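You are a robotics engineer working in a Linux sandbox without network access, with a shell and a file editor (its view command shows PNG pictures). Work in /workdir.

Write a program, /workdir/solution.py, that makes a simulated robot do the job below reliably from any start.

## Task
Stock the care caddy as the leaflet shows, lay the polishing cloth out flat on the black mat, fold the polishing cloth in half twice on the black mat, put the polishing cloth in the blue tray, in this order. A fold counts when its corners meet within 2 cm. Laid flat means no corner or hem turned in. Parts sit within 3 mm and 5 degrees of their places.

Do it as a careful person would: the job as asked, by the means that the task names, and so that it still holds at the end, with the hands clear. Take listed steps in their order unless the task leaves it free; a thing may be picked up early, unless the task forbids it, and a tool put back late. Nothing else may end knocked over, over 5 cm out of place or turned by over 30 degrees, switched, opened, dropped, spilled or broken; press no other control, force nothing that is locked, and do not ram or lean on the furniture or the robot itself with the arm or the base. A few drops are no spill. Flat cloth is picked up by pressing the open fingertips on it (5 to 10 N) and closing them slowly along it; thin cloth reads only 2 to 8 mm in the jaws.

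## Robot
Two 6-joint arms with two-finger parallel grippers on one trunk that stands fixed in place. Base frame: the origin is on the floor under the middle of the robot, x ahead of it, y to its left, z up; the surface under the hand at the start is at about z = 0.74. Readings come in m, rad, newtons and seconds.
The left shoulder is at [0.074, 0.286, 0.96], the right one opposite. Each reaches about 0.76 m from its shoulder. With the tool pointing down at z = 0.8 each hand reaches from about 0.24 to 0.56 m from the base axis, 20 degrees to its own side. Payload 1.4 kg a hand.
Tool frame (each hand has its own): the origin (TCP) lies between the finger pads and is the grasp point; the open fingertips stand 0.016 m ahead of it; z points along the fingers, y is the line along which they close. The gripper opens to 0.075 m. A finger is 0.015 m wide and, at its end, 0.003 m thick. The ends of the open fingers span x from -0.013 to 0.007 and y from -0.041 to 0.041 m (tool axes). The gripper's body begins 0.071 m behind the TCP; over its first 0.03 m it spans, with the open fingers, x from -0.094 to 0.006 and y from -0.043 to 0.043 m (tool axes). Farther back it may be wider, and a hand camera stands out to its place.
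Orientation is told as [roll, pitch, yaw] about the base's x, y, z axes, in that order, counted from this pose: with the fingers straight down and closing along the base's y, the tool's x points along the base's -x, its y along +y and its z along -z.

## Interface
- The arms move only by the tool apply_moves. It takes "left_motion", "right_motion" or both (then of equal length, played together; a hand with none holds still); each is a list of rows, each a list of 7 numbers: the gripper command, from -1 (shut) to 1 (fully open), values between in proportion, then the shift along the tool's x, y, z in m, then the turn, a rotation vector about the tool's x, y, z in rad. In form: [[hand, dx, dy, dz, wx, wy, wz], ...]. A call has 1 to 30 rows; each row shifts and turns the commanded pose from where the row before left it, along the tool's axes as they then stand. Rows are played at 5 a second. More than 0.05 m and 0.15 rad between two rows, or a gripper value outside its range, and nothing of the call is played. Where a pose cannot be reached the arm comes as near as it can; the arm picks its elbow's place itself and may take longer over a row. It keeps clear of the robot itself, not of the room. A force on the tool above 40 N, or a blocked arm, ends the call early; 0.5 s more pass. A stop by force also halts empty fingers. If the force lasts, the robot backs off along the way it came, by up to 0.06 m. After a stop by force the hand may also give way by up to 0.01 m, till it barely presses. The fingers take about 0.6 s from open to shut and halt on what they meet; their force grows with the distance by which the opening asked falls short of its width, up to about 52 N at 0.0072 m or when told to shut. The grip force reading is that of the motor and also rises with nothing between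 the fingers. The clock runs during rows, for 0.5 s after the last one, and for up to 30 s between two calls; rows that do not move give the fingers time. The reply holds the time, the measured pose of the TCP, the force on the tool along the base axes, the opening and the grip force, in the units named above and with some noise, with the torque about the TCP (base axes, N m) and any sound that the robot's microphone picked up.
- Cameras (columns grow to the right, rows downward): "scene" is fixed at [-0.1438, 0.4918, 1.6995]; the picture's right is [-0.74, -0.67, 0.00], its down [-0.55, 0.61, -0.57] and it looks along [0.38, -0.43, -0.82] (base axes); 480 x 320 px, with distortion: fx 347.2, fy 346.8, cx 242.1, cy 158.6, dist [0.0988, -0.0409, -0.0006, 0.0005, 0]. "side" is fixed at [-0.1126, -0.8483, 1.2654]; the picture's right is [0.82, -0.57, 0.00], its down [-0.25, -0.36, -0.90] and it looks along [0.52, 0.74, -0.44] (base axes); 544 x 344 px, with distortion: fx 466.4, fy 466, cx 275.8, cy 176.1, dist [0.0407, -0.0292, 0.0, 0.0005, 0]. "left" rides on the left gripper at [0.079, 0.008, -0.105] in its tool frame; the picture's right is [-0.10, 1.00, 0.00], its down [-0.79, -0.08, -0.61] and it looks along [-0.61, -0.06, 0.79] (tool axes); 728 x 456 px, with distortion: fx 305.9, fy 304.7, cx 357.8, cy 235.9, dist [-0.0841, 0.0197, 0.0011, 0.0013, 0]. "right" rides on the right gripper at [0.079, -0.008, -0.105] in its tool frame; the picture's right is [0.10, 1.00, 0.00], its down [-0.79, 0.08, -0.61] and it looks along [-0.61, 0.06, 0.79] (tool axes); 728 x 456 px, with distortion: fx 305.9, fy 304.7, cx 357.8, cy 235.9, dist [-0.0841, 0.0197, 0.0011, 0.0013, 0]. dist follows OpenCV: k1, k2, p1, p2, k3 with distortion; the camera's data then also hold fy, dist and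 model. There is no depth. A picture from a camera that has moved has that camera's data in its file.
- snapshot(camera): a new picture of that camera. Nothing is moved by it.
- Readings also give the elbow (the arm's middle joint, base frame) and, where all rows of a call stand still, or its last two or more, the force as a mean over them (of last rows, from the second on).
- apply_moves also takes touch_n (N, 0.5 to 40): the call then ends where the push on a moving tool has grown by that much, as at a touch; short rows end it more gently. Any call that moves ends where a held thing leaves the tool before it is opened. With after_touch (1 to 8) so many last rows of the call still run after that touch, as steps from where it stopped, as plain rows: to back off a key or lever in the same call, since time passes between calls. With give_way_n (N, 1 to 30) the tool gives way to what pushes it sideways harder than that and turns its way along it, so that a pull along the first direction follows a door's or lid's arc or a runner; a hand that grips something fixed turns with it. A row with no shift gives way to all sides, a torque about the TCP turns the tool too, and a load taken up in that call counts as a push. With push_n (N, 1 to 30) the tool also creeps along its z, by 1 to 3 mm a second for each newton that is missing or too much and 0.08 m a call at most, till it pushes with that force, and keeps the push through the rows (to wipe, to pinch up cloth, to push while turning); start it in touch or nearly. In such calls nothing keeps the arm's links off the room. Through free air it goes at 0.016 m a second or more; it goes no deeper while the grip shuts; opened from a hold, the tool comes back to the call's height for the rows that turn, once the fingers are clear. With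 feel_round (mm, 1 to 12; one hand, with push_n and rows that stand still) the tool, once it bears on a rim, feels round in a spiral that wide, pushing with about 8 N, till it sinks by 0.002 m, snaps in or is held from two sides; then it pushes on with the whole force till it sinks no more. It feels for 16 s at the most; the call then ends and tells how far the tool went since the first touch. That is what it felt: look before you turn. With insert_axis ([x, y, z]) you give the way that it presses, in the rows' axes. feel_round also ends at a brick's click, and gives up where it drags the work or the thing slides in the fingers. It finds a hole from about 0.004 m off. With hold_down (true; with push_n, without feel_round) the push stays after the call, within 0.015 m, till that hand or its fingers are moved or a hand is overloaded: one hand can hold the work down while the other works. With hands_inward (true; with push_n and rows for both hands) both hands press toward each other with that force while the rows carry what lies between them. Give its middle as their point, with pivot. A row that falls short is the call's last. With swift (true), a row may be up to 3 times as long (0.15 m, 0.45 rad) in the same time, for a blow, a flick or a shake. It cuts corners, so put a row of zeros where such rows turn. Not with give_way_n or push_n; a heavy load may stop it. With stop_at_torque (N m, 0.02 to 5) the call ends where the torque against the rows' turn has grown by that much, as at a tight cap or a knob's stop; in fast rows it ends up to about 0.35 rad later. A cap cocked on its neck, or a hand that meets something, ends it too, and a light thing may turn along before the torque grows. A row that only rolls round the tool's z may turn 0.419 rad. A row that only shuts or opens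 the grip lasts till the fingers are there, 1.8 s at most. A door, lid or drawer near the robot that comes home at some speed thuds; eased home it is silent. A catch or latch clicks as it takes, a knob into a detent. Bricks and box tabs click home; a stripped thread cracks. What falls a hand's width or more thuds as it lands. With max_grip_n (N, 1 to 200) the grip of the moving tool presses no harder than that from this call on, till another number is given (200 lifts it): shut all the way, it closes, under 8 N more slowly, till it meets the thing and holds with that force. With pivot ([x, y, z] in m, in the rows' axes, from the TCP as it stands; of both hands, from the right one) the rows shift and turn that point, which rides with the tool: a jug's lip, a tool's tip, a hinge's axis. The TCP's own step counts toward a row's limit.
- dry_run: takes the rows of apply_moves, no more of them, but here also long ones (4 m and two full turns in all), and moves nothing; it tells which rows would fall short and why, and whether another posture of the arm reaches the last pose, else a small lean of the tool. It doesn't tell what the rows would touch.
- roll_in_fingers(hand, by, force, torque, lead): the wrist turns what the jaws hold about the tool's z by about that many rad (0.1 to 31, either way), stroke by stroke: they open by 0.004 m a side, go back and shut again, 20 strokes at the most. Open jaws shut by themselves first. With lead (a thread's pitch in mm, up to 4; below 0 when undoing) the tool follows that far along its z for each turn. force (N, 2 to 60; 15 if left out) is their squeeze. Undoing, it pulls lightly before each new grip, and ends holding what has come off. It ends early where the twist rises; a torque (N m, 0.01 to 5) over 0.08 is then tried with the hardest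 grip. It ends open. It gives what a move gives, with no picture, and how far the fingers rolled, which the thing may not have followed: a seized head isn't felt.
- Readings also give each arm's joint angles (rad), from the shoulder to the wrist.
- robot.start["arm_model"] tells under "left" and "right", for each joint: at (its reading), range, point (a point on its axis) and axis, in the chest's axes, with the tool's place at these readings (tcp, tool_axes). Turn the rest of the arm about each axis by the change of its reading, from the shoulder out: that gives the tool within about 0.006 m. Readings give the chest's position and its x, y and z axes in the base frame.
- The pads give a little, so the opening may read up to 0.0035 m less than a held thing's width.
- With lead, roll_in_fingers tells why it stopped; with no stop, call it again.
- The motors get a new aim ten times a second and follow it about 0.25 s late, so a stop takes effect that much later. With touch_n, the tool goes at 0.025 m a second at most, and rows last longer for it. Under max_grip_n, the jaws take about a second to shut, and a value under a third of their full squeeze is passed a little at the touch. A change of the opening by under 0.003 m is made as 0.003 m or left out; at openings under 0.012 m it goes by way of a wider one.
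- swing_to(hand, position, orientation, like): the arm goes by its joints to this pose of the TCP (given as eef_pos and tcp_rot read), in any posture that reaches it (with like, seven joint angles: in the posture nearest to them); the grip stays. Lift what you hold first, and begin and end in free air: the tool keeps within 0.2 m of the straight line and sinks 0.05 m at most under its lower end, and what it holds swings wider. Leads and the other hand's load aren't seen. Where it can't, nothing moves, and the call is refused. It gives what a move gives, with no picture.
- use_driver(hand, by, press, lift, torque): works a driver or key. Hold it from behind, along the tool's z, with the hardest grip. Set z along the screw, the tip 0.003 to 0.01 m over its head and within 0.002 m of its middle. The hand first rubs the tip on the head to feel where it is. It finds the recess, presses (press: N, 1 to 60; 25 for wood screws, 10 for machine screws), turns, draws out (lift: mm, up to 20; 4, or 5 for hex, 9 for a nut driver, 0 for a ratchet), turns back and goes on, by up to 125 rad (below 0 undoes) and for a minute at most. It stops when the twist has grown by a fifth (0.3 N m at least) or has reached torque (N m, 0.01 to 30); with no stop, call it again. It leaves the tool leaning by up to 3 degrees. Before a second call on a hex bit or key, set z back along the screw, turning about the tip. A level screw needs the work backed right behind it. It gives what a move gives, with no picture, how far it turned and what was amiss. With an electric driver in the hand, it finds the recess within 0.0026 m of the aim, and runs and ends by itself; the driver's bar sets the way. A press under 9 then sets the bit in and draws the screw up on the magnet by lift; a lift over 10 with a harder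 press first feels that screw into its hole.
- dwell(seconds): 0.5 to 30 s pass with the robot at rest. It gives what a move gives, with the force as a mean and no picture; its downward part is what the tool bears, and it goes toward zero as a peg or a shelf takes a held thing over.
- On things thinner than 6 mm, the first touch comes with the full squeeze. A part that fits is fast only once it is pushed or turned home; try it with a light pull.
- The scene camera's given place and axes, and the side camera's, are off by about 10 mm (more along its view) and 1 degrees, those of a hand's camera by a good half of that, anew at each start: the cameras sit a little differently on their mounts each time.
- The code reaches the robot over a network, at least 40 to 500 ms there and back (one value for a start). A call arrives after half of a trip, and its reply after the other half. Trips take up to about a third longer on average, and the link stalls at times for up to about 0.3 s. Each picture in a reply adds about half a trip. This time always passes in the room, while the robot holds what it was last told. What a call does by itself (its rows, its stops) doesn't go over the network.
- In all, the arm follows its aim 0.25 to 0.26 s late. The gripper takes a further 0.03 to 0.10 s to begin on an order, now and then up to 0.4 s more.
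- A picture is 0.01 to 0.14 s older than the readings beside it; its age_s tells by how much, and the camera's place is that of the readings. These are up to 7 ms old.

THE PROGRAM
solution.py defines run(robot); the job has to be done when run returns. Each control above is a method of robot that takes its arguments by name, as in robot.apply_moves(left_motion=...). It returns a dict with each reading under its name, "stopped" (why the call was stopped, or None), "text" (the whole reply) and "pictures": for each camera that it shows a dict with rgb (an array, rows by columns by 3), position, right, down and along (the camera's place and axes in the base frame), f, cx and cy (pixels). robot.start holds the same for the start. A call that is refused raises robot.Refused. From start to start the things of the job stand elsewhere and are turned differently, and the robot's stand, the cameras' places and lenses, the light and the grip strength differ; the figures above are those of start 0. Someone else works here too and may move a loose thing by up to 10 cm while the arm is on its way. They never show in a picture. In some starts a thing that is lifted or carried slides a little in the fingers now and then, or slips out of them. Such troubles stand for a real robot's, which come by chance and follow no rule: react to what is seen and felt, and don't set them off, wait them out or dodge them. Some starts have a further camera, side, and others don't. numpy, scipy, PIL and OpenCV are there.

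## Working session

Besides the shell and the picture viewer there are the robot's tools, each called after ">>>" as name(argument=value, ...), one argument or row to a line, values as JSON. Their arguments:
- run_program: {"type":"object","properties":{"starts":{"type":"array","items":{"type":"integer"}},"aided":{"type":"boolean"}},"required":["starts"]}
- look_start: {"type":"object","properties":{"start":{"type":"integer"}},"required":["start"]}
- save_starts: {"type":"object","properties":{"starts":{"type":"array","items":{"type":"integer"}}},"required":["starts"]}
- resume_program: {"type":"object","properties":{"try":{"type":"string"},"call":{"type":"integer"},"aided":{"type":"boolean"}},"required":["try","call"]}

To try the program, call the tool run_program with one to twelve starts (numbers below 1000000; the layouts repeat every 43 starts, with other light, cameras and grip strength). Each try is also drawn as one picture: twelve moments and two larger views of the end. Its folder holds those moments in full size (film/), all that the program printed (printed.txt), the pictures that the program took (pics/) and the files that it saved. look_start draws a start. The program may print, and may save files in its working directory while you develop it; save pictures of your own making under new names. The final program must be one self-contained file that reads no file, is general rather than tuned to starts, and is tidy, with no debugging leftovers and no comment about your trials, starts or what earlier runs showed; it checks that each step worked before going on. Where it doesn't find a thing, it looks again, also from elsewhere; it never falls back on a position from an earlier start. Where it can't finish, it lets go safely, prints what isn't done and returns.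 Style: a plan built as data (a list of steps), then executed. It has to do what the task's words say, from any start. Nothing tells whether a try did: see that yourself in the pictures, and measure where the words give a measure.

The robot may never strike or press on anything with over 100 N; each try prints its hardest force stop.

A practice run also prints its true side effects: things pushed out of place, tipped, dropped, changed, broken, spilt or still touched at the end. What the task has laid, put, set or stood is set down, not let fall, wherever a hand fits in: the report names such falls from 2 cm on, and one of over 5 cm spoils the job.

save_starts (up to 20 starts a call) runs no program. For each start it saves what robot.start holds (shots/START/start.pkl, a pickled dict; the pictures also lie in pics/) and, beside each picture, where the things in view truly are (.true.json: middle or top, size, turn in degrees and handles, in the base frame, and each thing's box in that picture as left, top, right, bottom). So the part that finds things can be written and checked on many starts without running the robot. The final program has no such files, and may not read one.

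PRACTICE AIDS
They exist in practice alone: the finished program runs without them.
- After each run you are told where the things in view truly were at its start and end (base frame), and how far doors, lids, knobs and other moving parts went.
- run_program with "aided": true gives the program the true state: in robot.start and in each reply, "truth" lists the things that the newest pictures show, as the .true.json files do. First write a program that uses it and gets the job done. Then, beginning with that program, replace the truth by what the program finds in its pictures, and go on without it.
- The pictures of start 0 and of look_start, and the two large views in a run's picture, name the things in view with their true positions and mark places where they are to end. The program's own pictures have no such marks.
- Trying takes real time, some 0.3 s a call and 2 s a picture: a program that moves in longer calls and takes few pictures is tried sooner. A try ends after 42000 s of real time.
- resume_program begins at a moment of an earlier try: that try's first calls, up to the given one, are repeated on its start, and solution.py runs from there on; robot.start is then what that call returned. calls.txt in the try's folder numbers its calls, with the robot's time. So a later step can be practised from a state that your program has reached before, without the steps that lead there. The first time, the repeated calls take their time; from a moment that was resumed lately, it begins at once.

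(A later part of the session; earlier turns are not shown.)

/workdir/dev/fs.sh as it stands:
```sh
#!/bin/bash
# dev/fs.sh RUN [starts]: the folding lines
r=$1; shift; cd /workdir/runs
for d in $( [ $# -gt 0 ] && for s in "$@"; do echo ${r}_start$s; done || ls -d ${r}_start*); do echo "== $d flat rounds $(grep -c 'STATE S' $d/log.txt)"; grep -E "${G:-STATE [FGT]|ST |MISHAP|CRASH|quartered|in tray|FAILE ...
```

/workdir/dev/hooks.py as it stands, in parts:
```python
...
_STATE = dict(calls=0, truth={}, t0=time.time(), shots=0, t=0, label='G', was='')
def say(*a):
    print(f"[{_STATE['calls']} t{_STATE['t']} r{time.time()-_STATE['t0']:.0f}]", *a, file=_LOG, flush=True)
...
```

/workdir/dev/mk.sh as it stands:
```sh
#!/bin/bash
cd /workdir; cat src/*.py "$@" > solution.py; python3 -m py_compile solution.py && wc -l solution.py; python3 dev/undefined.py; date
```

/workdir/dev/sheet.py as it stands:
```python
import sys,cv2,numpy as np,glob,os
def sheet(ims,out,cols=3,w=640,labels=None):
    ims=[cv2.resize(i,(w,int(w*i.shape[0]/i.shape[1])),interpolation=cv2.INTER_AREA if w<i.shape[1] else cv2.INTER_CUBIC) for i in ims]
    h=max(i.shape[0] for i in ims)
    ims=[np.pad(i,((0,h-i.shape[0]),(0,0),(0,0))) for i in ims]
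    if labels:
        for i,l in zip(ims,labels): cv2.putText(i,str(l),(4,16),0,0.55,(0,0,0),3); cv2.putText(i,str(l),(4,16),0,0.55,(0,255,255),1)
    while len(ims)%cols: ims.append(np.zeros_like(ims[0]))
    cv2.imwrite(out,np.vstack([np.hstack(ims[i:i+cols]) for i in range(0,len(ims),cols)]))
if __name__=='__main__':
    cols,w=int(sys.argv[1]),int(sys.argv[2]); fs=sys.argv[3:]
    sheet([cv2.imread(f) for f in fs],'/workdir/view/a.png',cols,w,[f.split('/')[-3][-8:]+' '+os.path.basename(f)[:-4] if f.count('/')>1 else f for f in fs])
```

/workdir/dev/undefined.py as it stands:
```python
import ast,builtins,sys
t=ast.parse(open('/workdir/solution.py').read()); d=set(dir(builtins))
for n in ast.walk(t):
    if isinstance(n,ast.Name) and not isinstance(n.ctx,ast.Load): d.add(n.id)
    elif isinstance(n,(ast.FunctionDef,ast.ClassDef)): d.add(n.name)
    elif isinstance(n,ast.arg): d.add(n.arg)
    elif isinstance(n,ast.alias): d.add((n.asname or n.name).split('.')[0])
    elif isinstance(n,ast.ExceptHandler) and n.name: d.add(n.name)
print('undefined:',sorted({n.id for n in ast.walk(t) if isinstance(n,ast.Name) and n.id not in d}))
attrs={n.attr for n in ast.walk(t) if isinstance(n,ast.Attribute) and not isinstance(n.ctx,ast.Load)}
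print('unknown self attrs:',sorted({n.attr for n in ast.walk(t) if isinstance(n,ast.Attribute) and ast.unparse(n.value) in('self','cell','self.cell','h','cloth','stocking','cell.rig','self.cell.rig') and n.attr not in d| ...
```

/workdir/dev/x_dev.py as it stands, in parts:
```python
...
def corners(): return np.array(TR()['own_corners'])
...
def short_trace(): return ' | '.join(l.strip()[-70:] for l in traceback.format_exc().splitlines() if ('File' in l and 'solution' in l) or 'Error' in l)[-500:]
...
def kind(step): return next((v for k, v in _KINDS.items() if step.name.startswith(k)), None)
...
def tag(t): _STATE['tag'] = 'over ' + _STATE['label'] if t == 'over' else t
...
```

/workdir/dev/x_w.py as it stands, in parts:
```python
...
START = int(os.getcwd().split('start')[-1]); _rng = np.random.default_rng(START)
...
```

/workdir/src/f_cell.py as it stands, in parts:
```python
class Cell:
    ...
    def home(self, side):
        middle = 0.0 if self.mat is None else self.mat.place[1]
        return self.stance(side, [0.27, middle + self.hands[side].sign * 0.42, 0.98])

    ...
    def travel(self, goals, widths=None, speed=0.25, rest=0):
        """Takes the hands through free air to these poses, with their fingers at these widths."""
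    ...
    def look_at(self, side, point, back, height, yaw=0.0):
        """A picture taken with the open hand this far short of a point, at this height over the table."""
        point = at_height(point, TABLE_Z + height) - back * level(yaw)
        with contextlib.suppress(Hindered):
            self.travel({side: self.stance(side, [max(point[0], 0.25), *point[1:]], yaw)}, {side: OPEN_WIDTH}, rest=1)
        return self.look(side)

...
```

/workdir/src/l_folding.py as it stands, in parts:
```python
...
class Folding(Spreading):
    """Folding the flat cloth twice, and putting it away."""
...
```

```bash
cd /workdir; cat src/l_folding.py; cat src/h_cloth_hands.py
```

```text
def rolled(axes, toward, roll):
    """These axes, tipped so that the fingers point that way by this angle, or by each of several."""
    return rot(np.multiply.outer(roll, np.cross(toward, UP))) @ axes


class Folding(Spreading):
    """Folding the flat cloth twice, and putting it away."""

    # The way of the fingers as they lay the doubled cloth down, as (distance before the end, height, roll).
    LAYING = [(0.215, 0.18, 0.35), (0.215, 0.14, 0.7), (0.13, 0.11, 0.7), (0.07, 0.07, 0.6), (0.03, 0.032, 0.5), (0.0, 0.012, 0.4)]
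    HEMS, HEM_WIDTH, HEM_INSET = {"left": [2, 3], "right": [0, 1]}, 0.038, 0.017
    HEEL, ASIDE = FINGER_TIP[0], 0.96
    FAR_WIDTH, FAR_INSET, FAR_FORCE, FAR_LEAN, FAR_TRIES = 0.052, 0.014, 11.0, 4, 4
    FOLD_INSET, BELOW, HEM_LEAN = 0.011, 0.004, 0.15
    EDGE_ROLL, JAWS = 1.05, 0.045

    def is_halved(self):
        quad = self.quad
        return self.on_mat() and quad.fill > 0.94 and quad.dent < 0.008 and 0.13 < quad.box.min() < 0.156 and 0.275 < quad.size[1] < 0.3

    def is_bundle(self):
        """Whether the cloth has about the shape that two folds give it."""
        return 0.015 < self.seen.area < 0.024 and self.quad.fill > 0.78 and self.quad.box.max() < 0.18

    def is_quartered(self):
        return self.is_bundle() and self.on_mat() and self.seen.area > 0.0208 and self.quad.fill > 0.925 and self.quad.dent < 0.009 and self.quad.box.max() < 0.159

    def in_tray_axes(self, points):
        return apply(inverse(level_frame(self.cell.tray.place)), points)[..., :2]

    def is_over_tray(self):
        return self.is_bundle() and np.abs(self.in_tray_axes(self.seen.middle)).max() < 0.07

    def is_in_tray(self):
        return self.is_bundle() and np.abs(self.in_tray_axes(self.seen.outline)).max() < Tray.half[0] + 0.003

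    def edge_middle(self, side, near, inward):
        """The middle of the cloth's edge near a point, from a close picture."""
        cloth, across = self.close_up(side, near + 0.04 * inward, 0.2), np.cross(UP, inward)
        offsets = cloth.outline[cloth.free] - near
        depth, aside = offsets @ inward, offsets @ across
        edge = (np.abs(aside) < 0.045) & (np.abs(depth) < 0.045)
        start = np.median(depth[edge]) if edge.sum() > 10 else np.nan
        ends = [(np.abs(depth - start - 0.05) < 0.028) & (sign * aside > 0.03) for sign in (-1, 1)]
        if min(end.sum() for end in ends) < 15:
            raise Hindered("the cloth is not where it was seen")
        right, left = [np.polyfit(depth[end] - start, aside[end], 1)[1] for end in ends]
        return at_height(near + start * inward + (left + right) / 2 * across, MAT_Z)

    def let_slip(self, sides, way, wipe=0.038):
        """Opens the fingers a little, and draws them off the cloth's edge so that they lay it flat."""
        self.cell.set_grips(dict.fromkeys(sides, grip_for(0.018)), 3)
        self.cell.shift(dict.fromkeys(sides, wipe * way), speed=0.06)
        self.lift_off(sides)

    def hem_tracks(self, side, hem):
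        """Tracks on which a hand lifts the cloth by the middle of a side hem, and lays it down square to the robot."""
        cell, quad, sign = self.cell, self.quad, self.hands[side].sign
        inward = level(quad.yaw - sign * math.pi / 2)
        point = at_height(hem + self.HEM_INSET * inward, MAT_Z)
        end = np.array([max(self.middle[0] - 0.135, 0.325), self.best_place()[1] + sign * (apart(point, quad.middle) + 0.005), MAT_Z])
        stations = [(point + rise * UP, quad.yaw, 0.0) for rise in (0.07, 0.13, 0.18)]
        stations += [(end + [back, 0, rise], 0.0, roll) for back, rise, roll in self.LAYING]
        tracks = []
        for askew, lean in itertools.product((0.0, 0.2, 0.4), (self.HEM_LEAN, 0.27, 0.0)):
            turn = -sign * (math.pi / 2 - askew)
            first = with_tips_at(point, tool_axes(quad.yaw + turn, lean))
            if cell.room_at(side, first, self.HEM_WIDTH) > 0.002:
                poses = [cell.leaning(side, spot, rolled(tool_axes(yaw + turn, lean), level(0.0), roll), width=0.01) for spot, yaw, roll in stations]
                if not any(pose is None for pose in poses):
                    tracks.append(Track(side, Grasp(point, inward), 3 * askew + abs(lean - self.HEM_LEAN), [first] + poses))
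        return tracks

    def pinch_hems(self, tracks):
        """Each hand pinches its hem in the middle; one that misses tries again."""
        self.hover({track.side: track.poses[0] for track in tracks}, self.HEM_WIDTH, 0.11)
        for _ in range(3):
            poses = {}
            for track in tracks:
                middle = self.edge_middle(track.side, track.grasp.point, track.grasp.inward)
                poses[track.side] = with_tips_at(middle + self.HEM_INSET * track.grasp.inward, track.poses[0][:3, :3])
            self.press(poses, self.FORCE)
            pressed(self, list(poses))
            self.gather(poses, self.HEM_WIDTH)
            stage(self, list(poses), 'hems')
            held = self.take_up(poses, 0.022)
            tracks = [track for track in tracks if track.side not in held]
            if not tracks:
                return
            self.cell.move({track.side: self.cell.above(track.side, track.poses[0], 0.09) for track in tracks},
                           {track.side: grip_for(self.HEM_WIDTH) for track in tracks}, rest=2)
        raise Hindered("the cloth did not come up in the fingers")

    def fold_once(self):
        """Both hands lift the cloth by the middles of its side hems, and lay it down with the fold toward the robot."""
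        team = self.pick(self.teams({side: self.hem_tracks(side, self.quad.corners[self.HEMS[side]].mean(axis=0)) for side in SIDES}, 8))
        self.pinch_hems(team)
        spare = (apart(*[self.cell.tips(side) for side in SIDES]) - apart(*[track.grasp.point for track in team])) / 2
        stage(self, SIDES, 'pinched')
        self.carry({track.side: [shifted(pose, -spare * track.grasp.inward) for pose in track.poses[1:]] for track in team})
        stage(self, SIDES, 'lay9')
        self.let_slip(SIDES, level(math.pi))

    def tilted(self, points, inward, roll, leans=(0.17, 0.35, 0.0, 0.52, -0.17), width=0.02):
        """The left hand's axes, rolled toward inward by as nearly this much as it can, with which it can be at all these points."""
        changes, leans = np.radians(np.arange(-45, 61, 5)), np.array(leans)
        axes = np.array([rolled(tool_axes(heading(inward) + math.pi / 2, lean), inward, roll + changes) for lean in leans])
        fitting = np.all([self.cell.room_at("left", with_tips_at(point, axes), width) > 0.003 for point in np.atleast_2d(points)], axis=0)
        if not fitting.any():
            raise Hindered("the hands cannot get at the cloth there")
        costs = np.abs(changes) + 0.6 * np.abs(leans - leans[0])[:, None]
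        return axes[fitting][np.argmin(costs[fitting])]

    def sight_corner(self, side, i):
        """A corner of the cloth, as this hand's camera shows it from where it is."""
        near = self.quad.corners[i]
        corner = self.close_up(side, near, 0.12).corner(near, self.quad.inwards[i], 0.033)
        if corner is None:
            raise Hindered("the cloth is not where it was seen")
        return at_height(corner, MAT_Z)

    @staticmethod
    def astride(edge, axes, width):
        """The pose with these axes whose lower fingertip is at this point."""
        return with_tips_at(edge - (width / 2 + 0.003) * axes[:, 1], axes)

    def edge_beyond(self, side, ahead):
        """How far the cloth's far edge lies beyond the fingers' heels, as they stand on it or next to it."""
        heel = apply(self.cell.pose(side), self.HEEL)
        cloth = Footprint([self.cell.look(side)], heel, 0.07, heel[2], step=0.0005)
        depth, aside = (cloth.outline[cloth.free] - heel).dot(np.column_stack([ahead, np.cross(UP, ahead)])).T
        near = (np.abs(aside) < 0.05) & (np.abs(depth - 0.01) < 0.035)
        if near.sum() < 30:
            raise Hindered("the cloth is not where it was seen")
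        return np.percentile(depth[near], 30)

    def stand_on_edge(self, side, pose, ahead):
        """Sets the fingers down lightly, again and again till their heels stand just inside the edge and in line with the pose."""
        cell, left, aim = self.cell, np.cross(UP, ahead), pose
        for _ in range(4):
            cell.move({side: [raised(aim, 0.022), raised(aim, -0.005)]}, speed=0.1, rest=1)
            heel = apply(cell.pose(side), self.HEEL)
            tag('edge')
            deep, aside = self.edge_beyond(side, ahead) - self.FAR_INSET, (heel - apply(pose, self.HEEL)) @ left
            tag('do')
            say('   stand deep', I(deep * 10), 'aside', I(aside * 10), 'z', I(10 * (heel[2] - MAT_Z)), 'F', self.hands[side].force.round(1))
            if self.hands[side].force[2] < 2 and heel[2] > MAT_Z + 0.0042:
                aim = raised(aim, -0.004)
            elif abs(deep) < 0.004 and abs(aside) < 0.003:
                break
            else:
                aim = shifted(aim, 0.6 * (deep * ahead - aside * left))

    def far_pose(self, side, edge, ahead):
        """The least leaning pose whose fingers stand on the far hems at this point of the edge, or None if it is out of reach."""
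        heel, beyond = edge - (self.FAR_INSET + 0.002) * ahead, 0.012 * (level(self.cell.radial(side, edge)) + UP)
        poses = [frame(axes, heel - axes @ self.HEEL) for axes in tool_axes(heading(ahead), np.radians(np.arange(self.FAR_LEAN, 43, 2)))]
        return next((pose for pose in poses if self.cell.room_at(side, shifted(pose, beyond), self.FAR_WIDTH) > 0.002), None)

    def far_middle(self, view, far, ahead):
        """The middle of the halved cloth's far edge, as a picture shows it."""
        cloth, left = self.footprint([view], far - 0.04 * ahead, 0.2), np.cross(UP, ahead)
        beyond, aside = (cloth.outline[cloth.free] - far).dot(np.column_stack([ahead, left])).T
        edge = (np.abs(aside) < 0.035) & (np.abs(beyond) < 0.045)
        start = np.median(beyond[edge]) if edge.sum() > 10 else np.nan
        ends = [(np.abs(start - beyond - 0.045) < 0.025) & (sign * aside > 0.06) for sign in (-1, 1)]
        if min(end.sum() for end in ends) < 15:
            raise Hindered("the cloth is not where it was seen")
        return far + start * ahead + np.mean([np.median(aside[end]) for end in ends]) * left

    def has_both_hems(self, side, ahead):
        return self.hands[side].width > 0.0026

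    def pinch_far_hems(self, side, far, ahead):
        """Pinches both layers' hems by their middle; a pinch that did not gather them evenly is undone and made anew."""
        cell = self.cell
        for _ in range(self.FAR_TRIES):
            begin_try(self)
            cell.move({side: cell.above(side, with_tips_at(far - 0.02 * ahead, tool_axes(heading(ahead), 0.2)), 0.095)}, {side: grip_for(self.FAR_WIDTH)}, rest=1)
            tag('st hover')
            view = self.view_of_mat(side)
            tag('do')
            far = self.far_middle(view, far, ahead)
            pose = self.far_pose(side, far, ahead)
            if pose is None:
                raise Hindered("the hands cannot get at the cloth there")
            pose = pose @ view.mount @ inverse(view.pose) @ view.tool
            self.stand_on_edge(side, pose, ahead)
            self.bear({side: pose}, self.FAR_FORCE)
            pressed(self, [side])
            self.gather([side], self.FAR_WIDTH)
            here = {side: frame(pose[:3, :3], cell.pose(side)[:3, 3])}
            if self.has_both_hems(side, ahead) and self.take_up(here, 0.016):
                stage(self, [side], 'far')
                return
            self.ungather([side], self.FAR_WIDTH)
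            cell.move({side: raised(here[side], 0.02)}, speed=0.12)
        raise Hindered("the cloth's hems did not come up evenly in the fingers")

    def pinch_fold(self, side, near, ahead):
        """Pinches the fold by its middle, and leaves a little more to the half that will lie below."""
        cell, left, axes = self.cell, np.cross(UP, ahead), tool_axes(heading(ahead), 0.22)
        for _ in range(3):
            cell.move({side: with_tips_at(near + 0.065 * UP, axes)}, {side: grip_for(self.WIDTH)}, rest=1)
            tag('st near')
            cloth = self.close_up(side, near + 0.06 * ahead, 0.2)
            tag('do')
            ends = [self.tip_in(cloth, near + 0.03 * ahead + sign * 0.135 * left, sign * left - ahead, 0.07) for sign in (-1, 1)]
            middle = np.mean(ends, axis=0)
            depth, aside = (cloth.outline[cloth.free] - middle).dot(np.column_stack([ahead, left])).T
            edge = np.min(depth[np.abs(aside) < 0.04], initial=0.0)
            edge = np.median(depth[(np.abs(np.abs(aside) - 0.025) < 0.012) & (depth < edge + 0.03)])
            say('   near', I(middle - near), 'edge', I(edge), 'ends', I(apart(*ends)), I(ends[1] - ends[0]), 'hand', I(cell.tips(other_side(side)) - middle))
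            point = at_height(middle + (edge + self.FOLD_INSET) * ahead + self.hands[side].sign * self.BELOW * left, MAT_Z)
            if self.pinch({side: with_tips_at(point, axes)}, self.WIDTH, self.FORCE, 0.018):
                return
        raise Hindered("the cloth did not come up in the fingers")

    def fold_again(self):
        """Both hands lift the halved cloth by the middles of its long edges, and lay it down with the new fold toward the tray."""
        cell, yaw = self.cell, self.quad.yaw
        far, near = [at_height(self.quad.corners[ends].mean(axis=0), MAT_Z) for ends in ([1, 2], [0, 3])]
        first, second = SIDES if far[1] > -0.005 else SIDES[::-1]
        ahead, outward = level(yaw), level(yaw + self.hands[first].sign * math.pi / 2)
        cell.travel({first: cell.stance(first, far - 0.03 * ahead + 0.1 * UP, yaw), second: cell.stance(second, near + [0.03, 0, 0.16] - 0.18 * outward, yaw)},
                    {first: self.FAR_WIDTH, second: self.WIDTH})
        self.pinch_far_hems(first, far, ahead)
        cell.move({first: with_tips_at(at_height(cell.tips(first), MAT_Z + 0.018), rolled(tool_axes(yaw, 0.12), -outward, self.ASIDE))}, speed=0.1, rest=1)
        self.pinch_fold(second, near, ahead)
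        stage(self, [second], 'pinched')
        self.lay_over(first, second)

    def lay_over(self, far_side, near_side):
        """Lifts the cloth, with the hands rolled so that the right one is upright, and lays it down toward the left."""
        cell, left = self.cell, level(math.pi / 2)
        middle, span = np.mean([cell.tips(side) for side in SIDES], axis=0), cell.tips(far_side) - cell.tips(near_side)
        end = at_height([middle[0], np.clip(0.1, self.middle[1] - 0.01, self.middle[1] + 0.125)], MAT_Z)
        stations = [(at_height(middle, MAT_Z + rise), share) for rise, share in ((0.07, 0.0), (0.13, 0.2), (0.175, 0.7))]
        stations += [(end - min(back, 0.2) * left + rise * UP, 1.0) for back, rise, _ in self.LAYING]
        roll, ways = self.ASIDE * (far_side == "right"), {}
< truncated lines 243-297 >
...height(cell.tray.place, MAT_Z) + 0.06 * along
        stations = [(fold + 0.02 * inward + 0.045 * UP, inward, 0.9)] + [(end - back * along + rise * UP, -along, roll) for back, rise, roll in (
            (0.15, 0.055, 0.6), (0.05, 0.05, 0.3), (0.0, 0.03, 0.2), (0.0, 0.018, 0.2))]
        way = [with_tips_at(point, self.tilted(point, toward, roll)) for point, toward, roll in stations]
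        self.take_edge(fold, inward)
        self.carry({"left": way[:2]}, 0.1)
        self.carry({"left": way[2:]}, 0.1)
        cell.set_grips({"left": grip_for(0.03)}, 3)
        self.lift_off(["left"])


class Grasp:
    """A place to pinch the cloth, the way into the cloth from there, and the tip that it was measured from."""

    def __init__(self, point, inward, tip=None):
        self.point, self.inward, self.tip = np.array(point, float), inward, tip


class Track:
    """One hand's way with the cloth: its poses from the pinch on, and how far it turns on the way."""

    def __init__(self, side, grasp, cost, poses, turn=0.0):
        self.side, self.grasp, self.cost, self.poses, self.turn = side, grasp, cost, poses, turn
        self.bulk = None

    def inward(self):
        return rot(self.turn * UP) @ self.grasp.inward


class ClothHands:
    """Finding the cloth, and pinching, sliding and releasing it."""

    WIDTH, FORCE, DEPTH = 0.045, 7.0, 0.026

    def __init__(self, cell):
        self.cell, self.hands = cell, cell.hands
        self.seen = self.quad = None

    @property
    def middle(self):
        return at_height(self.cell.mat.place, MAT_Z)

    def on_ground(self, point):
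        return at_height(point, self.cell.ground(point))

    def footprint(self, views, centre, half, step=0.001):
        things, walls = [[thing for name, thing in self.cell.room.things.items() if name in names] for names in ([*HOLES, "caddy"], ["leaflet"])]
        return Footprint(views, centre, half, self.cell.ground(centre) + 0.003, things, step, walls)

    def close_up(self, side, centre, half=0.1):
        return self.footprint([self.cell.look(side)], centre, half)

    @staticmethod
    def tip_in(cloth, near, outward, within=0.045):
        tip = cloth.outermost(near, outward, within)
        if tip is None:
            raise Hindered("the cloth is not where it was seen")
        return tip

    def view_of_mat(self, side):
        """A picture, set right by the mat's edges where it shows them."""
        view, mat = self.cell.look(side), self.cell.mat
        cloth = ndimage.binary_dilation(view.cached(clothiness) > 0.7, iterations=6)
        seen = sight(view, mat, mat.place, (10, 5, 3), [0.008] * 3 + [0.015] * 3, cloth)
        if seen and seen[2] > 0.6:
            view.pose = view.tool @ nudge(seen[0]) @ view.mount
        return view

    def look_round(self, centre, views):
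        """The cloth near this point, from as many more pictures as it takes to see all its edge."""
        side = "left" if centre[1] > self.middle[1] else "right"
        for back, yaw in [(0.16, -0.35), (0.13, 0.45), (0.05, -1.1), (0.05, 1.1)]:
            views = views + [self.cell.look_at(side, centre, back, 0.22, yaw)]
            cloth = self.footprint(views, centre, 0.26)
            if len(views) > 1 and cloth.free.all():
                break
        return cloth

    def find(self):
        """Looks for the cloth on the mat, and round the mat if it is not there."""
        cell, (x, y, _) = self.cell, self.middle
        with contextlib.suppress(Hindered):
            cell.travel({side: cell.stance(side, [max(x - 0.06, 0.27), y + hand.sign * 0.21, 1.06], -hand.sign * 0.9)
                         for side, hand in self.hands.items()}, dict.fromkeys(SIDES, OPEN_WIDTH), rest=1)
        views = [self.view_of_mat(side) for side in SIDES]
        rough = self.footprint(views, self.middle, 0.56, 0.004)
        places = [rough.middle] * bool(rough.area > 0.006) + list(self.middle + [[0.12, 0.36, 0], [-0.1, 0.36, 0], [0, -0.3, 0], [-0.15, 0, 0]])
        for place in places:
            on_mat = cell.ground(place) == MAT_Z
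            self.seen = self.footprint(views, place, 0.28)
            if not (on_mat and self.seen.area > 0.006 and self.seen.free.all()):
                self.seen = self.look_round(place, views * on_mat)
            if self.seen.area > 0.006:
                self.quad = Quad(self.seen)
                return
        raise Trouble("the polishing cloth was not found")

    def on_mat(self):
        return bool(np.all(np.abs(apply(inverse(level_frame(self.cell.mat.place)), self.seen.outline)[:, :2]) < MAT_HALF))

    def holds(self, side):
        return self.hands[side].grip < -0.9 and 0.0005 < self.hands[side].width < 0.03

    def on_table(self, side, points, yaws, width):
        """For each yaw, the least lean (nan if there is none) at which both fingertips can stand on this point, or on each of several."""
        leans, fitting = np.radians([0, 8, 16, -8, 24, 32, -16, 40]), True
        for point in np.atleast_2d(points):
            poses = with_tips_at(point, tool_axes(np.asarray(yaws, float)[:, None], leans))
            beyond = shifted(poses, 0.025 * UP + 0.012 * level(self.cell.radial(side, point)))
            fitting &= (self.cell.room_at(side, poses, width + 0.005) > 0.002) & (self.cell.room_at(side, beyond, width) > 0.002)
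        return np.where(fitting.any(axis=1), leans[fitting.argmax(axis=1)], np.nan)

    def options(self, side, points, ridge, width=WIDTH):
        """Ways to set the fingers on these points, as (cost, yaw, lean); best with the ridge between them along that heading."""
        radial = self.cell.radial(side, np.atleast_2d(points)[0])
        yaws = radial + wrap(ridge - radial + np.radians(np.arange(0, 360, 15)))
        return sorted((0.5 * abs(wrap(yaw - ridge, math.pi)) + 0.8 * abs(lean) + 0.1 * abs(yaw - radial), yaw, lean)
                      for yaw, lean in zip(yaws, self.on_table(side, points, yaws, width)) if np.isfinite(lean))

    def along(self, side, stations, yaw, lean, turn):
        """Poses through stations (point, share of the turn done); the last stands on the table. None if out of reach."""
        poses = []
        for point, share in stations[:-1]:
            poses.append(self.cell.leaning(side, point, tool_axes(yaw + share * turn, lean * max(0.0, 1 - 2 * share))))
            if poses[-1] is None:
                return None
        end = stations[-1][0]
        last = self.on_table(side, end, [yaw + turn], 0.03)[0]
        if np.isfinite(last):
            return poses + [with_tips_at(end, tool_axes(yaw + turn, last))]
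        last = self.cell.leaning(side, end + 0.008 * UP, tool_axes(yaw + turn), width=0.03)
        return None if last is None else poses + [last]

    def track(self, side, grasp, option, stations, turn=0.0):
        cost, yaw, lean = option
        poses = self.along(side, stations, yaw, lean, turn) if stations else []
        if poses is None:
            return None
        poses = [with_tips_at(grasp.point, tool_axes(yaw, lean))] + poses
        return Track(side, grasp, cost + 0.8 * math.acos(min(1.0, -poses[-1][2, 2])) + 3 * abs(poses[-1][2, 1]), poses, turn)

    def teams(self, tracks, count=3):
        """The cheapest few choices (cost, a track for each hand that has any) in which the arms keep clear of each other."""
        waiting = {side: [Track(side, None, 0.0, [self.cell.home(side)])] for side in SIDES if side not in tracks}
        pairs = itertools.product(*[filter(None, {**tracks, **waiting}[side]) for side in SIDES])
        found = []
        for pair in sorted(pairs, key=lambda pair: pair[0].cost + pair[1].cost):
            for track in pair:
                track.bulk = track.bulk or self.cell.bulk_at(track.side, track.poses, self.WIDTH)
            if between(pair[0].bulk, pair[1].bulk).min() > 0.012:
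                found.append((pair[0].cost + pair[1].cost, [track for track in pair if track.grasp]))
                if len(found) == count:
                    break
        return found

    def pick(self, teams, width=WIDTH):
        """The cheapest of these teams that the robot itself lets through."""
        for _, team in sorted(teams, key=lambda team: team[0])[:8]:
            closer = {track.side: [0, -0.015 * self.hands[track.side].sign * (len(team) - 1), 0] for track in team}
            if self.cell.can({track.side: [shifted(track.poses[0], closer[track.side])] + track.poses for track in team}, width):
                return team
        raise Hindered("the hands cannot get at the cloth there")

    def hover(self, poses, width, height=0.065):
        """Brings the fingers over these poses at that width; a hand with none goes home."""
        cell = self.cell
        goals = {side: cell.above(side, poses[side], height) if side in poses else cell.home(side) for side in SIDES}
        cell.travel(goals, dict.fromkeys(poses, width), rest=1)

    def approach(self, poses):
        """Brings the fingertips exactly over these poses, close above the cloth."""
        self.cell.move({side: [raised(pose, 0.018), raised(pose, 0.009)] for side, pose in poses.items()}, speed=0.12, rest=1)
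        self.cell.rig.trim(list(poses))

    def bear(self, poses, force):
        """Leans on both fingertips alike, with about this force."""
        for _ in range(2):
            goals = {}
            for side, pose in poses.items():
                hand, now = self.hands[side], self.cell.pose(side)
                over = hand.force[2] - force
                turn = rot((rotvec(pose[:3, :3] @ now[:3, :3].T) @ now[:3, 0]) * now[:3, 0])
                goals[side] = with_tips_at(tips_of(hand.goal) + np.clip(over / (1200 if over > 0 else 450), -0.012, 0.012) * UP, turn @ hand.goal[:3, :3])
            self.cell.rig.go(goals, rest=1)

    def touch(self, poses, force):
        """Lets the shut fingertips creep down at these poses till they bear on the cloth."""
        self.approach(poses)
        self.cell.move({side: raised(pose, 0.002) for side, pose in poses.items()}, speed=0.12)
        self.cell.rig.play({side: [(self.hands[side].goal, -1.0)] * 4 for side in poses}, push_n=force)

    def gather(self, sides, width):
        """Closes the pressed fingers slowly along the cloth."""
        hands = {side: self.hands[side] for side in sides}
        grips = [grip_for(w) for w in np.linspace(width, 0.006, round(width / 0.009))] + [-1.0]
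        for _ in range(2):
            if not self.cell.rig.play({side: [(hand.goal, grip) for grip in grips if grip <= max(hand.grip, -1.0)] for side, hand in hands.items()}):
                break

    def ungather(self, sides, width):
        """Opens the pressed fingers along the cloth, which draws it flat again."""
        self.cell.rig.play({side: [(self.hands[side].goal, grip_for(w)) for w in np.linspace(0.008, width + 0.008, 6)] for side in sides})

    def take_up(self, poses, lift):
        """Lifts the shut fingers from these poses. Returns the hands that hold the cloth."""
        goals = {side: raised(pose, lift) if lift < 0.02 else self.cell.above(side, pose, lift) for side, pose in poses.items()}
        self.cell.move(goals, dict.fromkeys(poses, -1.0), speed=0.12, persist=True)
        return [side for side in poses if self.holds(side)]

    def press(self, poses, force):
        self.approach(poses)
        self.cell.move(poses, speed=0.12, rest=2)
        self.bear(poses, force)

    def pinch(self, poses, width=WIDTH, force=FORCE, lift=0.04):
        """Presses the open fingertips on the cloth, closes them and lifts a little. Returns the hands that hold it."""
        self.press(poses, force)
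        self.gather(poses, width)
        return self.take_up(poses, lift)

    def carry(self, ways, speed=0.13):
        """Takes the hands through these poses, and on past any that they cannot quite reach."""
        while self.cell.move(ways, speed=speed, persist=True) and self.cell.rig.legs_left:
            ways = {side: way[-self.cell.rig.legs_left:] for side, way in ways.items()}

    def lower(self, sides):
        """Brings those of these hands that hold the cloth in the air over the mat, and down."""
        cell, ways = self.cell, {}
        for side in sides:
            point = cell.tips(side)
            if self.holds(side) and point[2] > MAT_Z + 0.03:
                spot = np.clip(point, np.maximum(self.middle - 0.16, [0.3, -1, 0]), self.middle + 0.16)
                ways[side] = [cell.stance(side, at_height(spot, z), heading(cell.pose(side)[:3, 1]) - math.pi / 2) for z in (point[2], MAT_Z + 0.008)]
        if ways:
            self.carry(ways)

    def lift_off(self, sides):
        self.cell.move({side: self.cell.above(side, self.cell.pose(side), 0.06) for side in sides}, persist=True)

    def let_go(self, inwards, width=WIDTH, wipe=0.0):
        """Opens the fingers on the table, the inner one staying where it is; wipes outward by so much, and lifts them."""
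        cell, paths = self.cell, {}
        self.lower(inwards)
        for side, inward in inwards.items():
            closing = cell.pose(side)[:3, 1] * [1, 1, 0]
            away = -width / 2 * (closing @ inward) * closing
            paths[side] = [(shifted(self.hands[side].goal, share * away), grip_for(share * width)) for share in (0.25, 0.5, 0.75, 1, 1)]
        if cell.rig.play(paths):
            cell.set_grips(dict.fromkeys(inwards, grip_for(width)), 3)
        if wipe:
            cell.shift({side: 0.006 * UP - wipe * inward for side, inward in inwards.items()}, speed=0.06)
        self.lift_off(inwards)

    def put_down(self):
        """Lowers whatever the hands hold to the mat, and opens them."""
        holding = [side for side in SIDES if self.holds(side)]
        if holding:
            self.let_go(dict.fromkeys(holding, np.zeros(3)))

    def strokes(self, side, start, end, yaw=None):
        """Tracks on which the shut fingertips slide along the table from start to end, best at this yaw."""
        return [Track(side, Grasp(start, unit(start - end)), cost, [with_tips_at(point, tool_axes(yaw, lean)) for point in (start, end)])
                for cost, yaw, lean in self.options(side, [start, end], self.cell.radial(side, start) if yaw is None else yaw, 0.01)[:9]]

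    def slide(self, team, force=4.0):
        """Presses the shut fingertips on the cloth and draws it along their tracks."""
        self.hover({track.side: track.poses[0] for track in team}, 0.0, 0.035)
        self.touch({track.side: track.poses[0] for track in team}, force)
        self.cell.shift({track.side: (track.poses[1] - track.poses[0])[:3, 3] for track in team}, speed=0.06, push_n=force)
        self.lift_off([track.side for track in team])

    def drag(self, sides, start, by):
        """One of these hands draws the cloth along from a point."""
        start = at_height(start, MAT_Z)
        self.slide(self.pick([team for side in sides for team in self.teams({side: self.strokes(side, start, start + by)})], 0.0))
```

```bash
cd /workdir; G="STATE [FG]" N=230 dev/fs.sh 164 | cut -c1-230; cat dev/t4.py; sed -n 1,60p dev/lib.py
```

```text
== 164_start217 flat rounds 0
== 164_start219 flat rounds 0
== 164_start227 flat rounds 17
[600] F17 open 0.51 a0422 fill 0.970 dent 2 yaw 1 box [148,293] mat 1 MEET {10:22,32:16} z [22,1,7,23] xy [[74,125],[75,132],[69,-149],[65,-147]]
[630] G18 open 0.25 a0201 fill 0.945 dent 3 yaw -9 box [147,145] mat 1 at [[-1,24,1],[-4,-8,2],[2,-10,9],[3,-5,25]] MAX 39 xy 35
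== 164_start228 flat rounds 18
== 164_start235 flat rounds 23
[430] F8 open 0.51 a0424 fill 0.975 dent 2 yaw -2 box [149,293] mat 1 MEET {21:14,30:5} z [8,13,17,10] xy [[61,-151],[61,130],[74,135],[60,-146]]
[459] G9 open 0.27 a0215 fill 0.915 dent 4 yaw -9 box [152,155] mat 1 at [[-14,-13,15],[-3,-1,1],[11,-1,5],[5,16,14]] MAX 36 xy 36
[671] F17 open 0.54 a0431 fill 0.904 dent 12 yaw -0 box [156,306] mat 1 MEET {21:19,30:38} z [1,1,7,9] xy [[36,-157],[68,125],[68,144],[69,-139]]
== 164_start236 flat rounds 30
[738] F23 open 0.52 a0421 fill 0.975 dent 4 yaw -1 box [148,292] mat 1 MEET {21:11,30:11} z [1,17,21,11] xy [[66,-150],[66,117],[67,128],[61,-150]]
[768] G24 open 0.25 a0192 fill 0.924 dent 4 yaw -6 box [143,145] mat 1 at [[1,-13,15],[4,10,1],[-8,7,6],[4,-2,25]] MAX 27 xy 23
== 164_start240 flat rounds 18
[568] F13 open 0.49 a0413 fill 0.963 dent 2 yaw 0 box [146,293] mat 1 MEET {21:34,30:28} z [32,30,8,11] xy [[54,-132],[47,122],[60,145],[35,-128]]
[596] G14 open 0.25 a0213 fill 0.835 dent 41 yaw -3 box [153,167] mat 0 at [[14,-4,37],[-15,27,1],[14,-14,7],[-13,-10,19]] MAX 56 xy 51
== 164_start241 flat rounds 22
[474] F9 open 0.52 a0412 fill 0.981 dent 2 yaw -0 box [144,292] mat 1 MEET {21:19,30:9} z [1,1,20,10] xy [[66,142],[64,-141],[63,-139],[63,140]]
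[511] G10 open 0.25 a0193 fill 0.902 dent 5 yaw -5 box [145,147] mat 1 at [[-6,-17,1],[-7,-19,2],[2,-12,14],[11,48,7]] MAX 70 xy 69
[703] F18 open 0.54 a0443 fill 0.929 dent 7 yaw 3 box [157,304] mat 1 MEET {10:26,32:46} z [5,1,1,2] xy [[57,156],[45,133],[34,-149],[76,-130]]
== 164_start248 flat rounds 22
[360] F5 open 0.51 a0415 fill 0.953 dent 4 yaw 2 box [149,293] mat 1 MEET {21:4,30:9} z [1,1,3,4] xy [[53,-131],[46,154],[47,158],[62,-128]]
[389] G6 open 0.27 a0206 fill 0.837 dent 18 yaw -9 box [157,157] mat 1 at [[-4,-15,1],[-24,3,1],[-5,8,1],[33,4,1]] MAX 57 xy 57
[686] F20 open 0.51 a0425 fill 0.978 dent 2 yaw 0 box [149,292] mat 1 MEET {10:8,32:2} z [4,9,12,10] xy [[49,156],[54,152],[63,-130],[63,-128]]
[723] G21 open 0.36 a0281 fill 0.737 dent 28 yaw 6 box [235,162] mat 1 MEET {21:26,30:57} z [2,1,2,18] xy [[-109,-45],[63,-48],[89,-49],[-84,-94]]
[824] F26 open 0.51 a0427 fill 0.985 dent 2 yaw 0 box [148,293] mat 1 MEET {21:4,30:9} z [2,4,8,3] xy [[64,-132],[56,155],[54,155],[63,-123]]
== 164_start251 flat rounds 14
[509] F14 open 0.53 a0424 fill 0.987 dent 1 yaw 0 box [147,292] mat 1 MEET {21:3,30:3} z [1,1,3,4] xy [[74,145],[76,-140],[75,-143],[73,144]]
[538] G15 open 0.26 a0212 fill 0.970 dent 1 yaw -2 box [148,148] mat 1 at [[-1,-5,3],[-3,-5,4],[1,-2,5],[3,11,1]] MAX 17 xy 17
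== 164_start254 flat rounds 21
[418] F11 open 0.49 a0421 fill 0.968 dent 5 yaw -1 box [149,292] mat 1 MEET {10:4,32:2} z [3,3,1,2] xy [[76,-141],[74,-145],[77,140],[77,142]]
[450] G12 open 0.28 a0228 fill 0.819 dent 22 yaw -16 box [157,177] mat 1 at [[29,18,1],[-27,-19,7],[-13,-10,1],[11,9,2]] MAX 67 xy 67
[579] F19 open 0.52 a0422 fill 0.961 dent 7 yaw -1 box [147,299] mat 1 MEET {10:12,32:30} z [1,7,5,11] xy [[78,-143],[77,-132],[49,151],[75,136]]
[609] G20 open 0.3 a0233 fill 0.749 dent 23 yaw -22 box [151,206] mat 1 at [[-44,-29,1],[53,2,1],[46,0,4],[-55,28,9]] MAX 112 xy 112
== 164_start256 flat rounds 5
[379] F5 open 0.51 a0421 fill 0.982 dent 1 yaw -1 box [147,291] mat 1 MEET {10:11,32:5} z [12,1,1,6] xy [[71,135],[71,138],[67,-144],[69,-145]]
[415] G6 open 0.26 a0215 fill 0.956 dent 1 yaw -9 box [154,146] mat 1 at [[4,5,1],[5,1,3],[-7,-4,2],[-3,-2,9]] MAX 14 xy 14
from lib import *
ims=[];labs=[]
for a in sys.argv[1:]:
    r,n=a.split(':')
    v=[v for v in views(f'runs/{r}','') if int(v.name.split('_')[0])==int(n)][0]
    ims.append(marked(v)); labs.append(a+' '+v.name)
show(ims,int(os.environ.get('C',3)),int(os.environ.get('W',520)),labs)
import sys,pickle,glob,json,os
_ns={}
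for f in sorted(glob.glob('/workdir/src/*.py')): exec(compile(open(f).read(),f,'exec'),globals())
sys.path.insert(0,'/workdir/dev')
from sheet import sheet
np.set_printoptions(precision=4,suppress=True,linewidth=160)
def start(s): return pickle.load(open(f'/workdir/shots/{s}/start.pkl','rb'))
def truth(s):
    th={}
    for f in glob.glob(f'/workdir/shots/{s}/pics/*.true.json'):
        for t in json.load(open(f))['things']: th[t['name']]=t
    return th
STARTS=sorted(int(x) for x in os.listdir('/workdir/shots'))
def zoom(im,x0,y0,x1,y1,k=3,step=20,gain=1.0):
    c=cv2.resize(np.clip(im[y0:y1,x0:x1]*gain,0,255).astype(np.uint8),None,fx=k,fy=k,interpolation=cv2.INTER_CUBIC)
    for x in range(-(-x0//step)*step,x1,step):
        X=int((x-x0+.5)*k); cv2.line(c,(X,0),(X,8),(0,0,255)); cv2.putText(c,str(x),(X-12,20),0,0.38,(0,0,255))
        for y in range(-(-y0//step)*step,y1,step): cv2.circle(c,(X,int((y-y0+.5)*k)),1,(0,0,255),-1)
    for y in range(-(-y0//step)*step,y1,step):
        Y=int((y-y0+.5)*k); cv2.putText(c,str(y),(0,Y+4),0,0.38,(0,0,255))
    return c
def load_view(f):
    d=pickle.load(open(f,'rb')); v=View.__new__(View); v.__dict__.update(d); v.images={}
    v.rgb=cv2.imdecode(d['png'],1); v.hidden=np.unpackbits(d['hid'])[:v.height*v.width].reshape(v.height,v.width)>0
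    return v
def views(run,tag=None):
    vs=[load_view(f) for f in sorted(glob.glob(f'{run}/views/*.pkl'))]
    return [v for v in vs if tag is None or str(v.tag).startswith(tag)]
def marked(v):
    im=v.rgb[...,::-1].copy(); c=v.truth.get('polishing cloth')
    if c:
        for i,p in enumerate(v.project(np.array(c['own_corners']))):
            if np.isfinite(p).all() and abs(p).max()<3000: cv2.circle(im,tuple(np.round(p).astype(int)),7,[(0,0,255),(255,0,0),(255,0,255),(255,255,0)][i],2)
    return im
def ortho(vs,centre,half=0.27,z=MAT_Z+0.003,step=0.001):
    g=level_grid([*centre[:2],0],(half,half),step,z); acc=np.zeros(g.shape,np.float32); best=np.full(g.shape[:2],-9.0)
    for v in vs:
        px=v.project(g); ok=sample((~v.hidden).astype(np.float32),px)>.99
        d=g-v.pose[:3,3]; sc=np.where(ok,-np.linalg.norm(d[...,:2],axis=2),-9); up=sc>best
        acc[up]=sample(v.rgb,px)[up]; best=np.maximum(best,sc)
    return acc[...,::-1].astype(np.uint8).copy(),g
def drawtop(vs,centre,half=0.27,z=MAT_Z+0.003,tips=True):
    im,g=ortho(vs,centre,half,z); P=lambda p:(int(round((p[1]-g[0,0,1])/.001)),int(round((p[0]-g[0,0,0])/.001)))
    f=Footprint(vs,centre,half,z)
    if tips:
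        for t in f.tips(): cv2.line(im,P(t.point),P(t.point-0.015*t.inward),(0,0,255),2)
    for i,p in enumerate(vs[0].truth['polishing cloth']['own_corners']): cv2.circle(im,P(p),6,[(0,0,255),(255,0,0),(255,0,255),(255,255,0)][i],2)
    return im[::-1,::-1].copy()
def show(ims,cols=3,w=640,labels=None): sheet(ims,'/workdir/view/a.png',cols,w,labels)
class Still:
    Refused=RuntimeError
    def __init__(s,n): s.start=start(n)
def cell_at(n,mat=None):
    c=Cell(Still(n)); m=truth(n)['black mat']['top'] if mat is None else mat; c.mat=Mat([m[0],m[1],0]); return c
def virtual(c,side,pose,width,otherpose=None):
    v=View(c.rig.robot.start['pictures'][side]); v.pose=pose@c.arms[side].mount(); v.hidden=gripper_mask(v,c.arms[side].finger_mount,width)
    if otherpose is not None: v.hide_balls(*c.balls(SIDES[1-SIDES.index(side)],otherpose,width))
    return v
```

```bash
cd /workdir; C=2 W=728 ./py dev/t4.py 164_start240:568 164_start254:579 164_start227:600 164_start227:630
```

```text
(no output)
```

View /workdir/view/a.png

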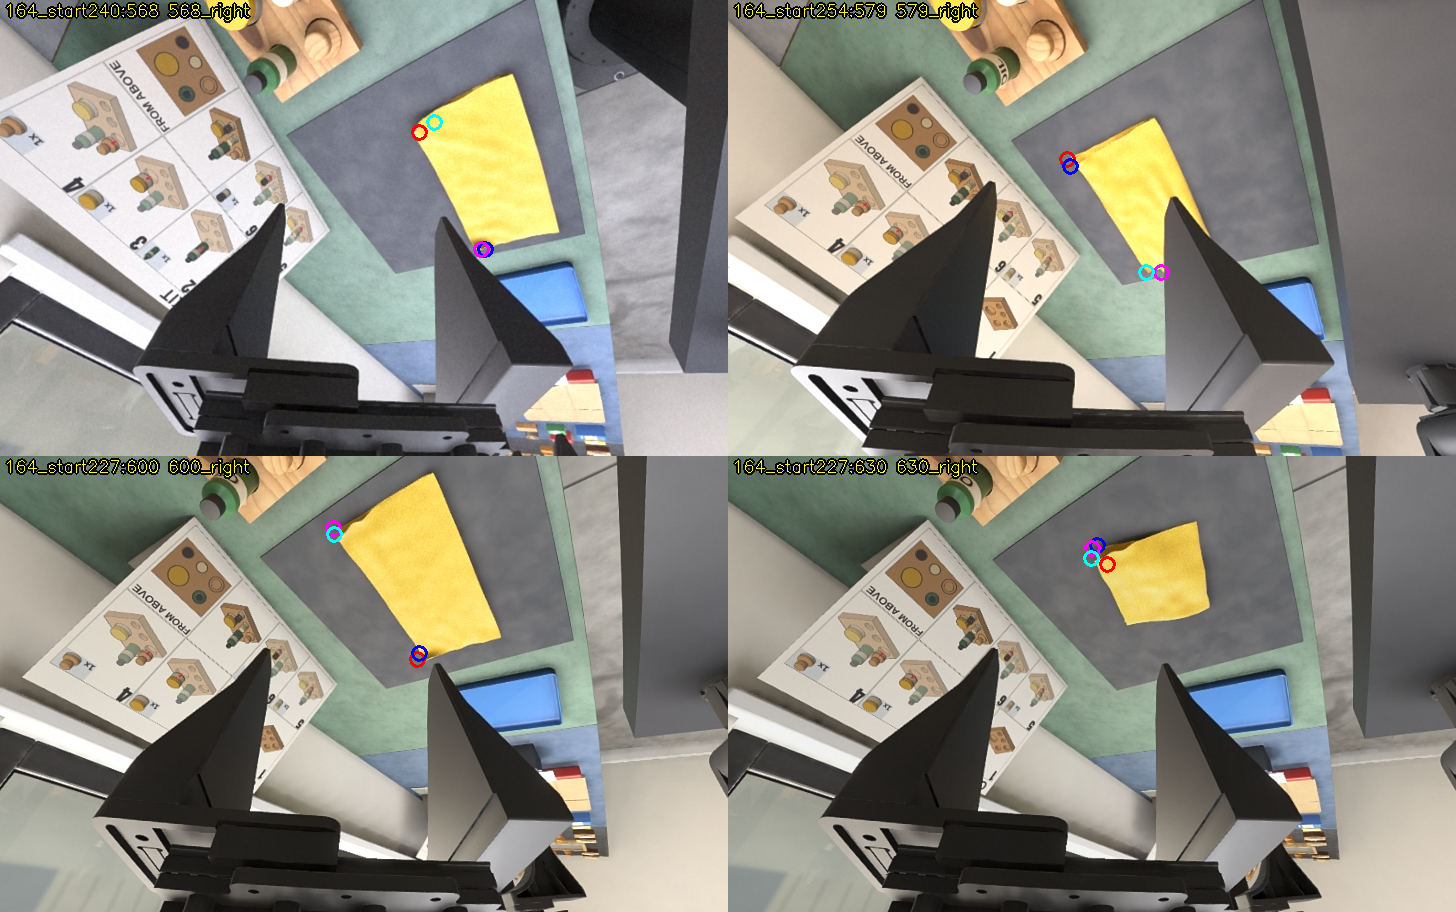

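```bash
cd /workdir; cat >> dev/x_w.py <<'EOF'
LIMIT = 4300
if START in (217, 219, 241): _WORDS = []
_after = after
def after(step):
    _after(step); h = _STATE['cloth']; c = h.cell; t = _STATE['label']
    if kind(step) not in ('F', 'G') or h.seen.area > 0.05: return
    q = h.quad; tag('close ' + t)
    for side, i in ([('right', 1), ('left', 2)] if h.seen.area > 0.032 else [('right', 1)]):
        for back, yaw in ((0.05, 0.0), (0.07, -h.hands[side].sign * 1.3)):
            try: c.look_at(side, q.corners[i], back, 0.06, yaw)
            except Exception: say('close', short_trace())
        if side == 'right' and h.seen.area > 0.032: c.travel({side: c.home(side)})
_quartered = Folding.is_quartered
Folding.is_quartered = lambda h: _quartered(h) and time.time() - _STATE['t0'] > LIMIT - 1300
EOF
echo "168 cloth" >> dev/resume.txt; dev/mk.sh dev/hooks.py dev/x_dev.py dev/x_w.py; python3 dev/undefined.py; sed -n 240,300p src/l_folding.py
```

```text
3067 solution.py
undefined: []
unknown self attrs: ['__dict__', 'mem']
undefined: []
unknown self attrs: ['__dict__', 'mem']
        stations = [(at_height(middle, MAT_Z + rise), share) for rise, share in ((0.07, 0.0), (0.13, 0.2), (0.175, 0.7))]
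        stations += [(end - min(back, 0.2) * left + rise * UP, 1.0) for back, rise, _ in self.LAYING]
        roll, ways = self.ASIDE * (far_side == "right"), {}
        for side, sign in ((far_side, 1), (near_side, -1)):
            half = sign * (apart(span, np.zeros(3)) - 0.002) / 2
            ways[side] = [cell.leaning(side, point + half * level((1 - share) * heading(span)),
                                       rolled(rot(-share * self.quad.yaw * UP) @ cell.pose(side)[:3, :3], -left, share * roll), width=0.01) for point, share in stations]
        if any(pose is None for way in ways.values() for pose in way):
            raise Hindered("the hands cannot get at the cloth there")
        self.carry({side: way[:3] for side, way in ways.items()})
        stage(self, ['right', 'left'], 'lay3')
        self.carry({side: way[3:] for side, way in ways.items()})
        stage(self, ['right', 'left'], 'lay9')
        self.let_slip(SIDES, left)

    def take_edge(self, edge, inward):
        """Slides the left hand's lower finger under the folded cloth's rounded edge, while the other comes straight down on it."""
        cell = self.cell
        axes = self.tilted([edge + depth * inward + 0.022 * UP for depth in (-0.01, 0.025)], inward, self.EDGE_ROLL, width=self.JAWS)
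        over, before = [self.astride(edge - back * inward + rise * UP, axes, self.JAWS) for back, rise in ((0.03, 0.04), (0.02, 0.0))]
        cell.travel({"left": over}, {"left": self.JAWS})
        cell.move({"left": before}, speed=0.12, rest=1)
        slant, widths = abs(axes[:, 1] @ inward), np.linspace(self.JAWS, 0, 8)
        poses = [self.astride(edge + (0.032 - slant * width) * inward - 0.002 * UP, axes, width) for width in widths]
        cell.move({"left": poses[0]}, speed=0.06, rest=1)
        cell.rig.play({"left": [(cell.arms["left"].reading_for(pose), grip_for(width)) for pose, width in zip(poses, widths)]})
        cell.set_grips({"left": -1.0})
        if not self.holds("left"):
            cell.move({"left": over}, {"left": grip_for(self.JAWS)})
            raise Hindered("the cloth's edge did not come between the fingers")

    def find_tray(self):
        view = self.cell.look_at("left", self.cell.tray.place, 0.04, 0.26)
        self.cell.tray = self.cell.find(Tray, "left", [view], ndimage.binary_dilation(view.cached(clothiness) > 0.7, iterations=4))
        return view

    def find_in_tray(self):
        view = self.find_tray()
        self.seen = self.look_round(at_height(self.cell.tray.place, MAT_Z), [view])
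        if self.seen.area < 0.006 or not self.seen.free.all():
            return self.find()
        self.quad = Quad(self.seen)

    def centre_in_tray(self):
        middle = at_height(self.cell.tray.place, MAT_Z)
        off = (self.seen.middle - middle) * [1, 1, 0]
        self.drag(["left"], self.seen.middle - 0.035 * unit(off), -off)

    def put_away(self):
        """The left hand takes the folded cloth by its second fold, and draws it over the rim into the tray."""
        cell, quad = self.cell, self.quad
        self.find_tray()
        inward, beside = level(quad.yaw - math.pi / 2), (quad.corners[3] - quad.corners[2]) / 2
        point = at_height(quad.corners[2] + beside, MAT_Z + 0.01)
        self.hover({"left": with_tips_at(point, self.tilted(point, inward, 0.0))}, 0.07, 0.09)
        fold = self.sight_corner("left", 2) + beside
        along = level(wrap(cell.tray.place[2], math.pi / 2) + math.pi / 2)
        end = at_height(cell.tray.place, MAT_Z) + 0.06 * along
        stations = [(fold + 0.02 * inward + 0.045 * UP, inward, 0.9)] + [(end - back * along + rise * UP, -along, roll) for back, rise, roll in (
            (0.15, 0.055, 0.6), (0.05, 0.05, 0.3), (0.0, 0.03, 0.2), (0.0, 0.018, 0.2))]
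        way = [with_tips_at(point, self.tilted(point, toward, roll)) for point, toward, roll in stations]
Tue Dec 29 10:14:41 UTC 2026
```

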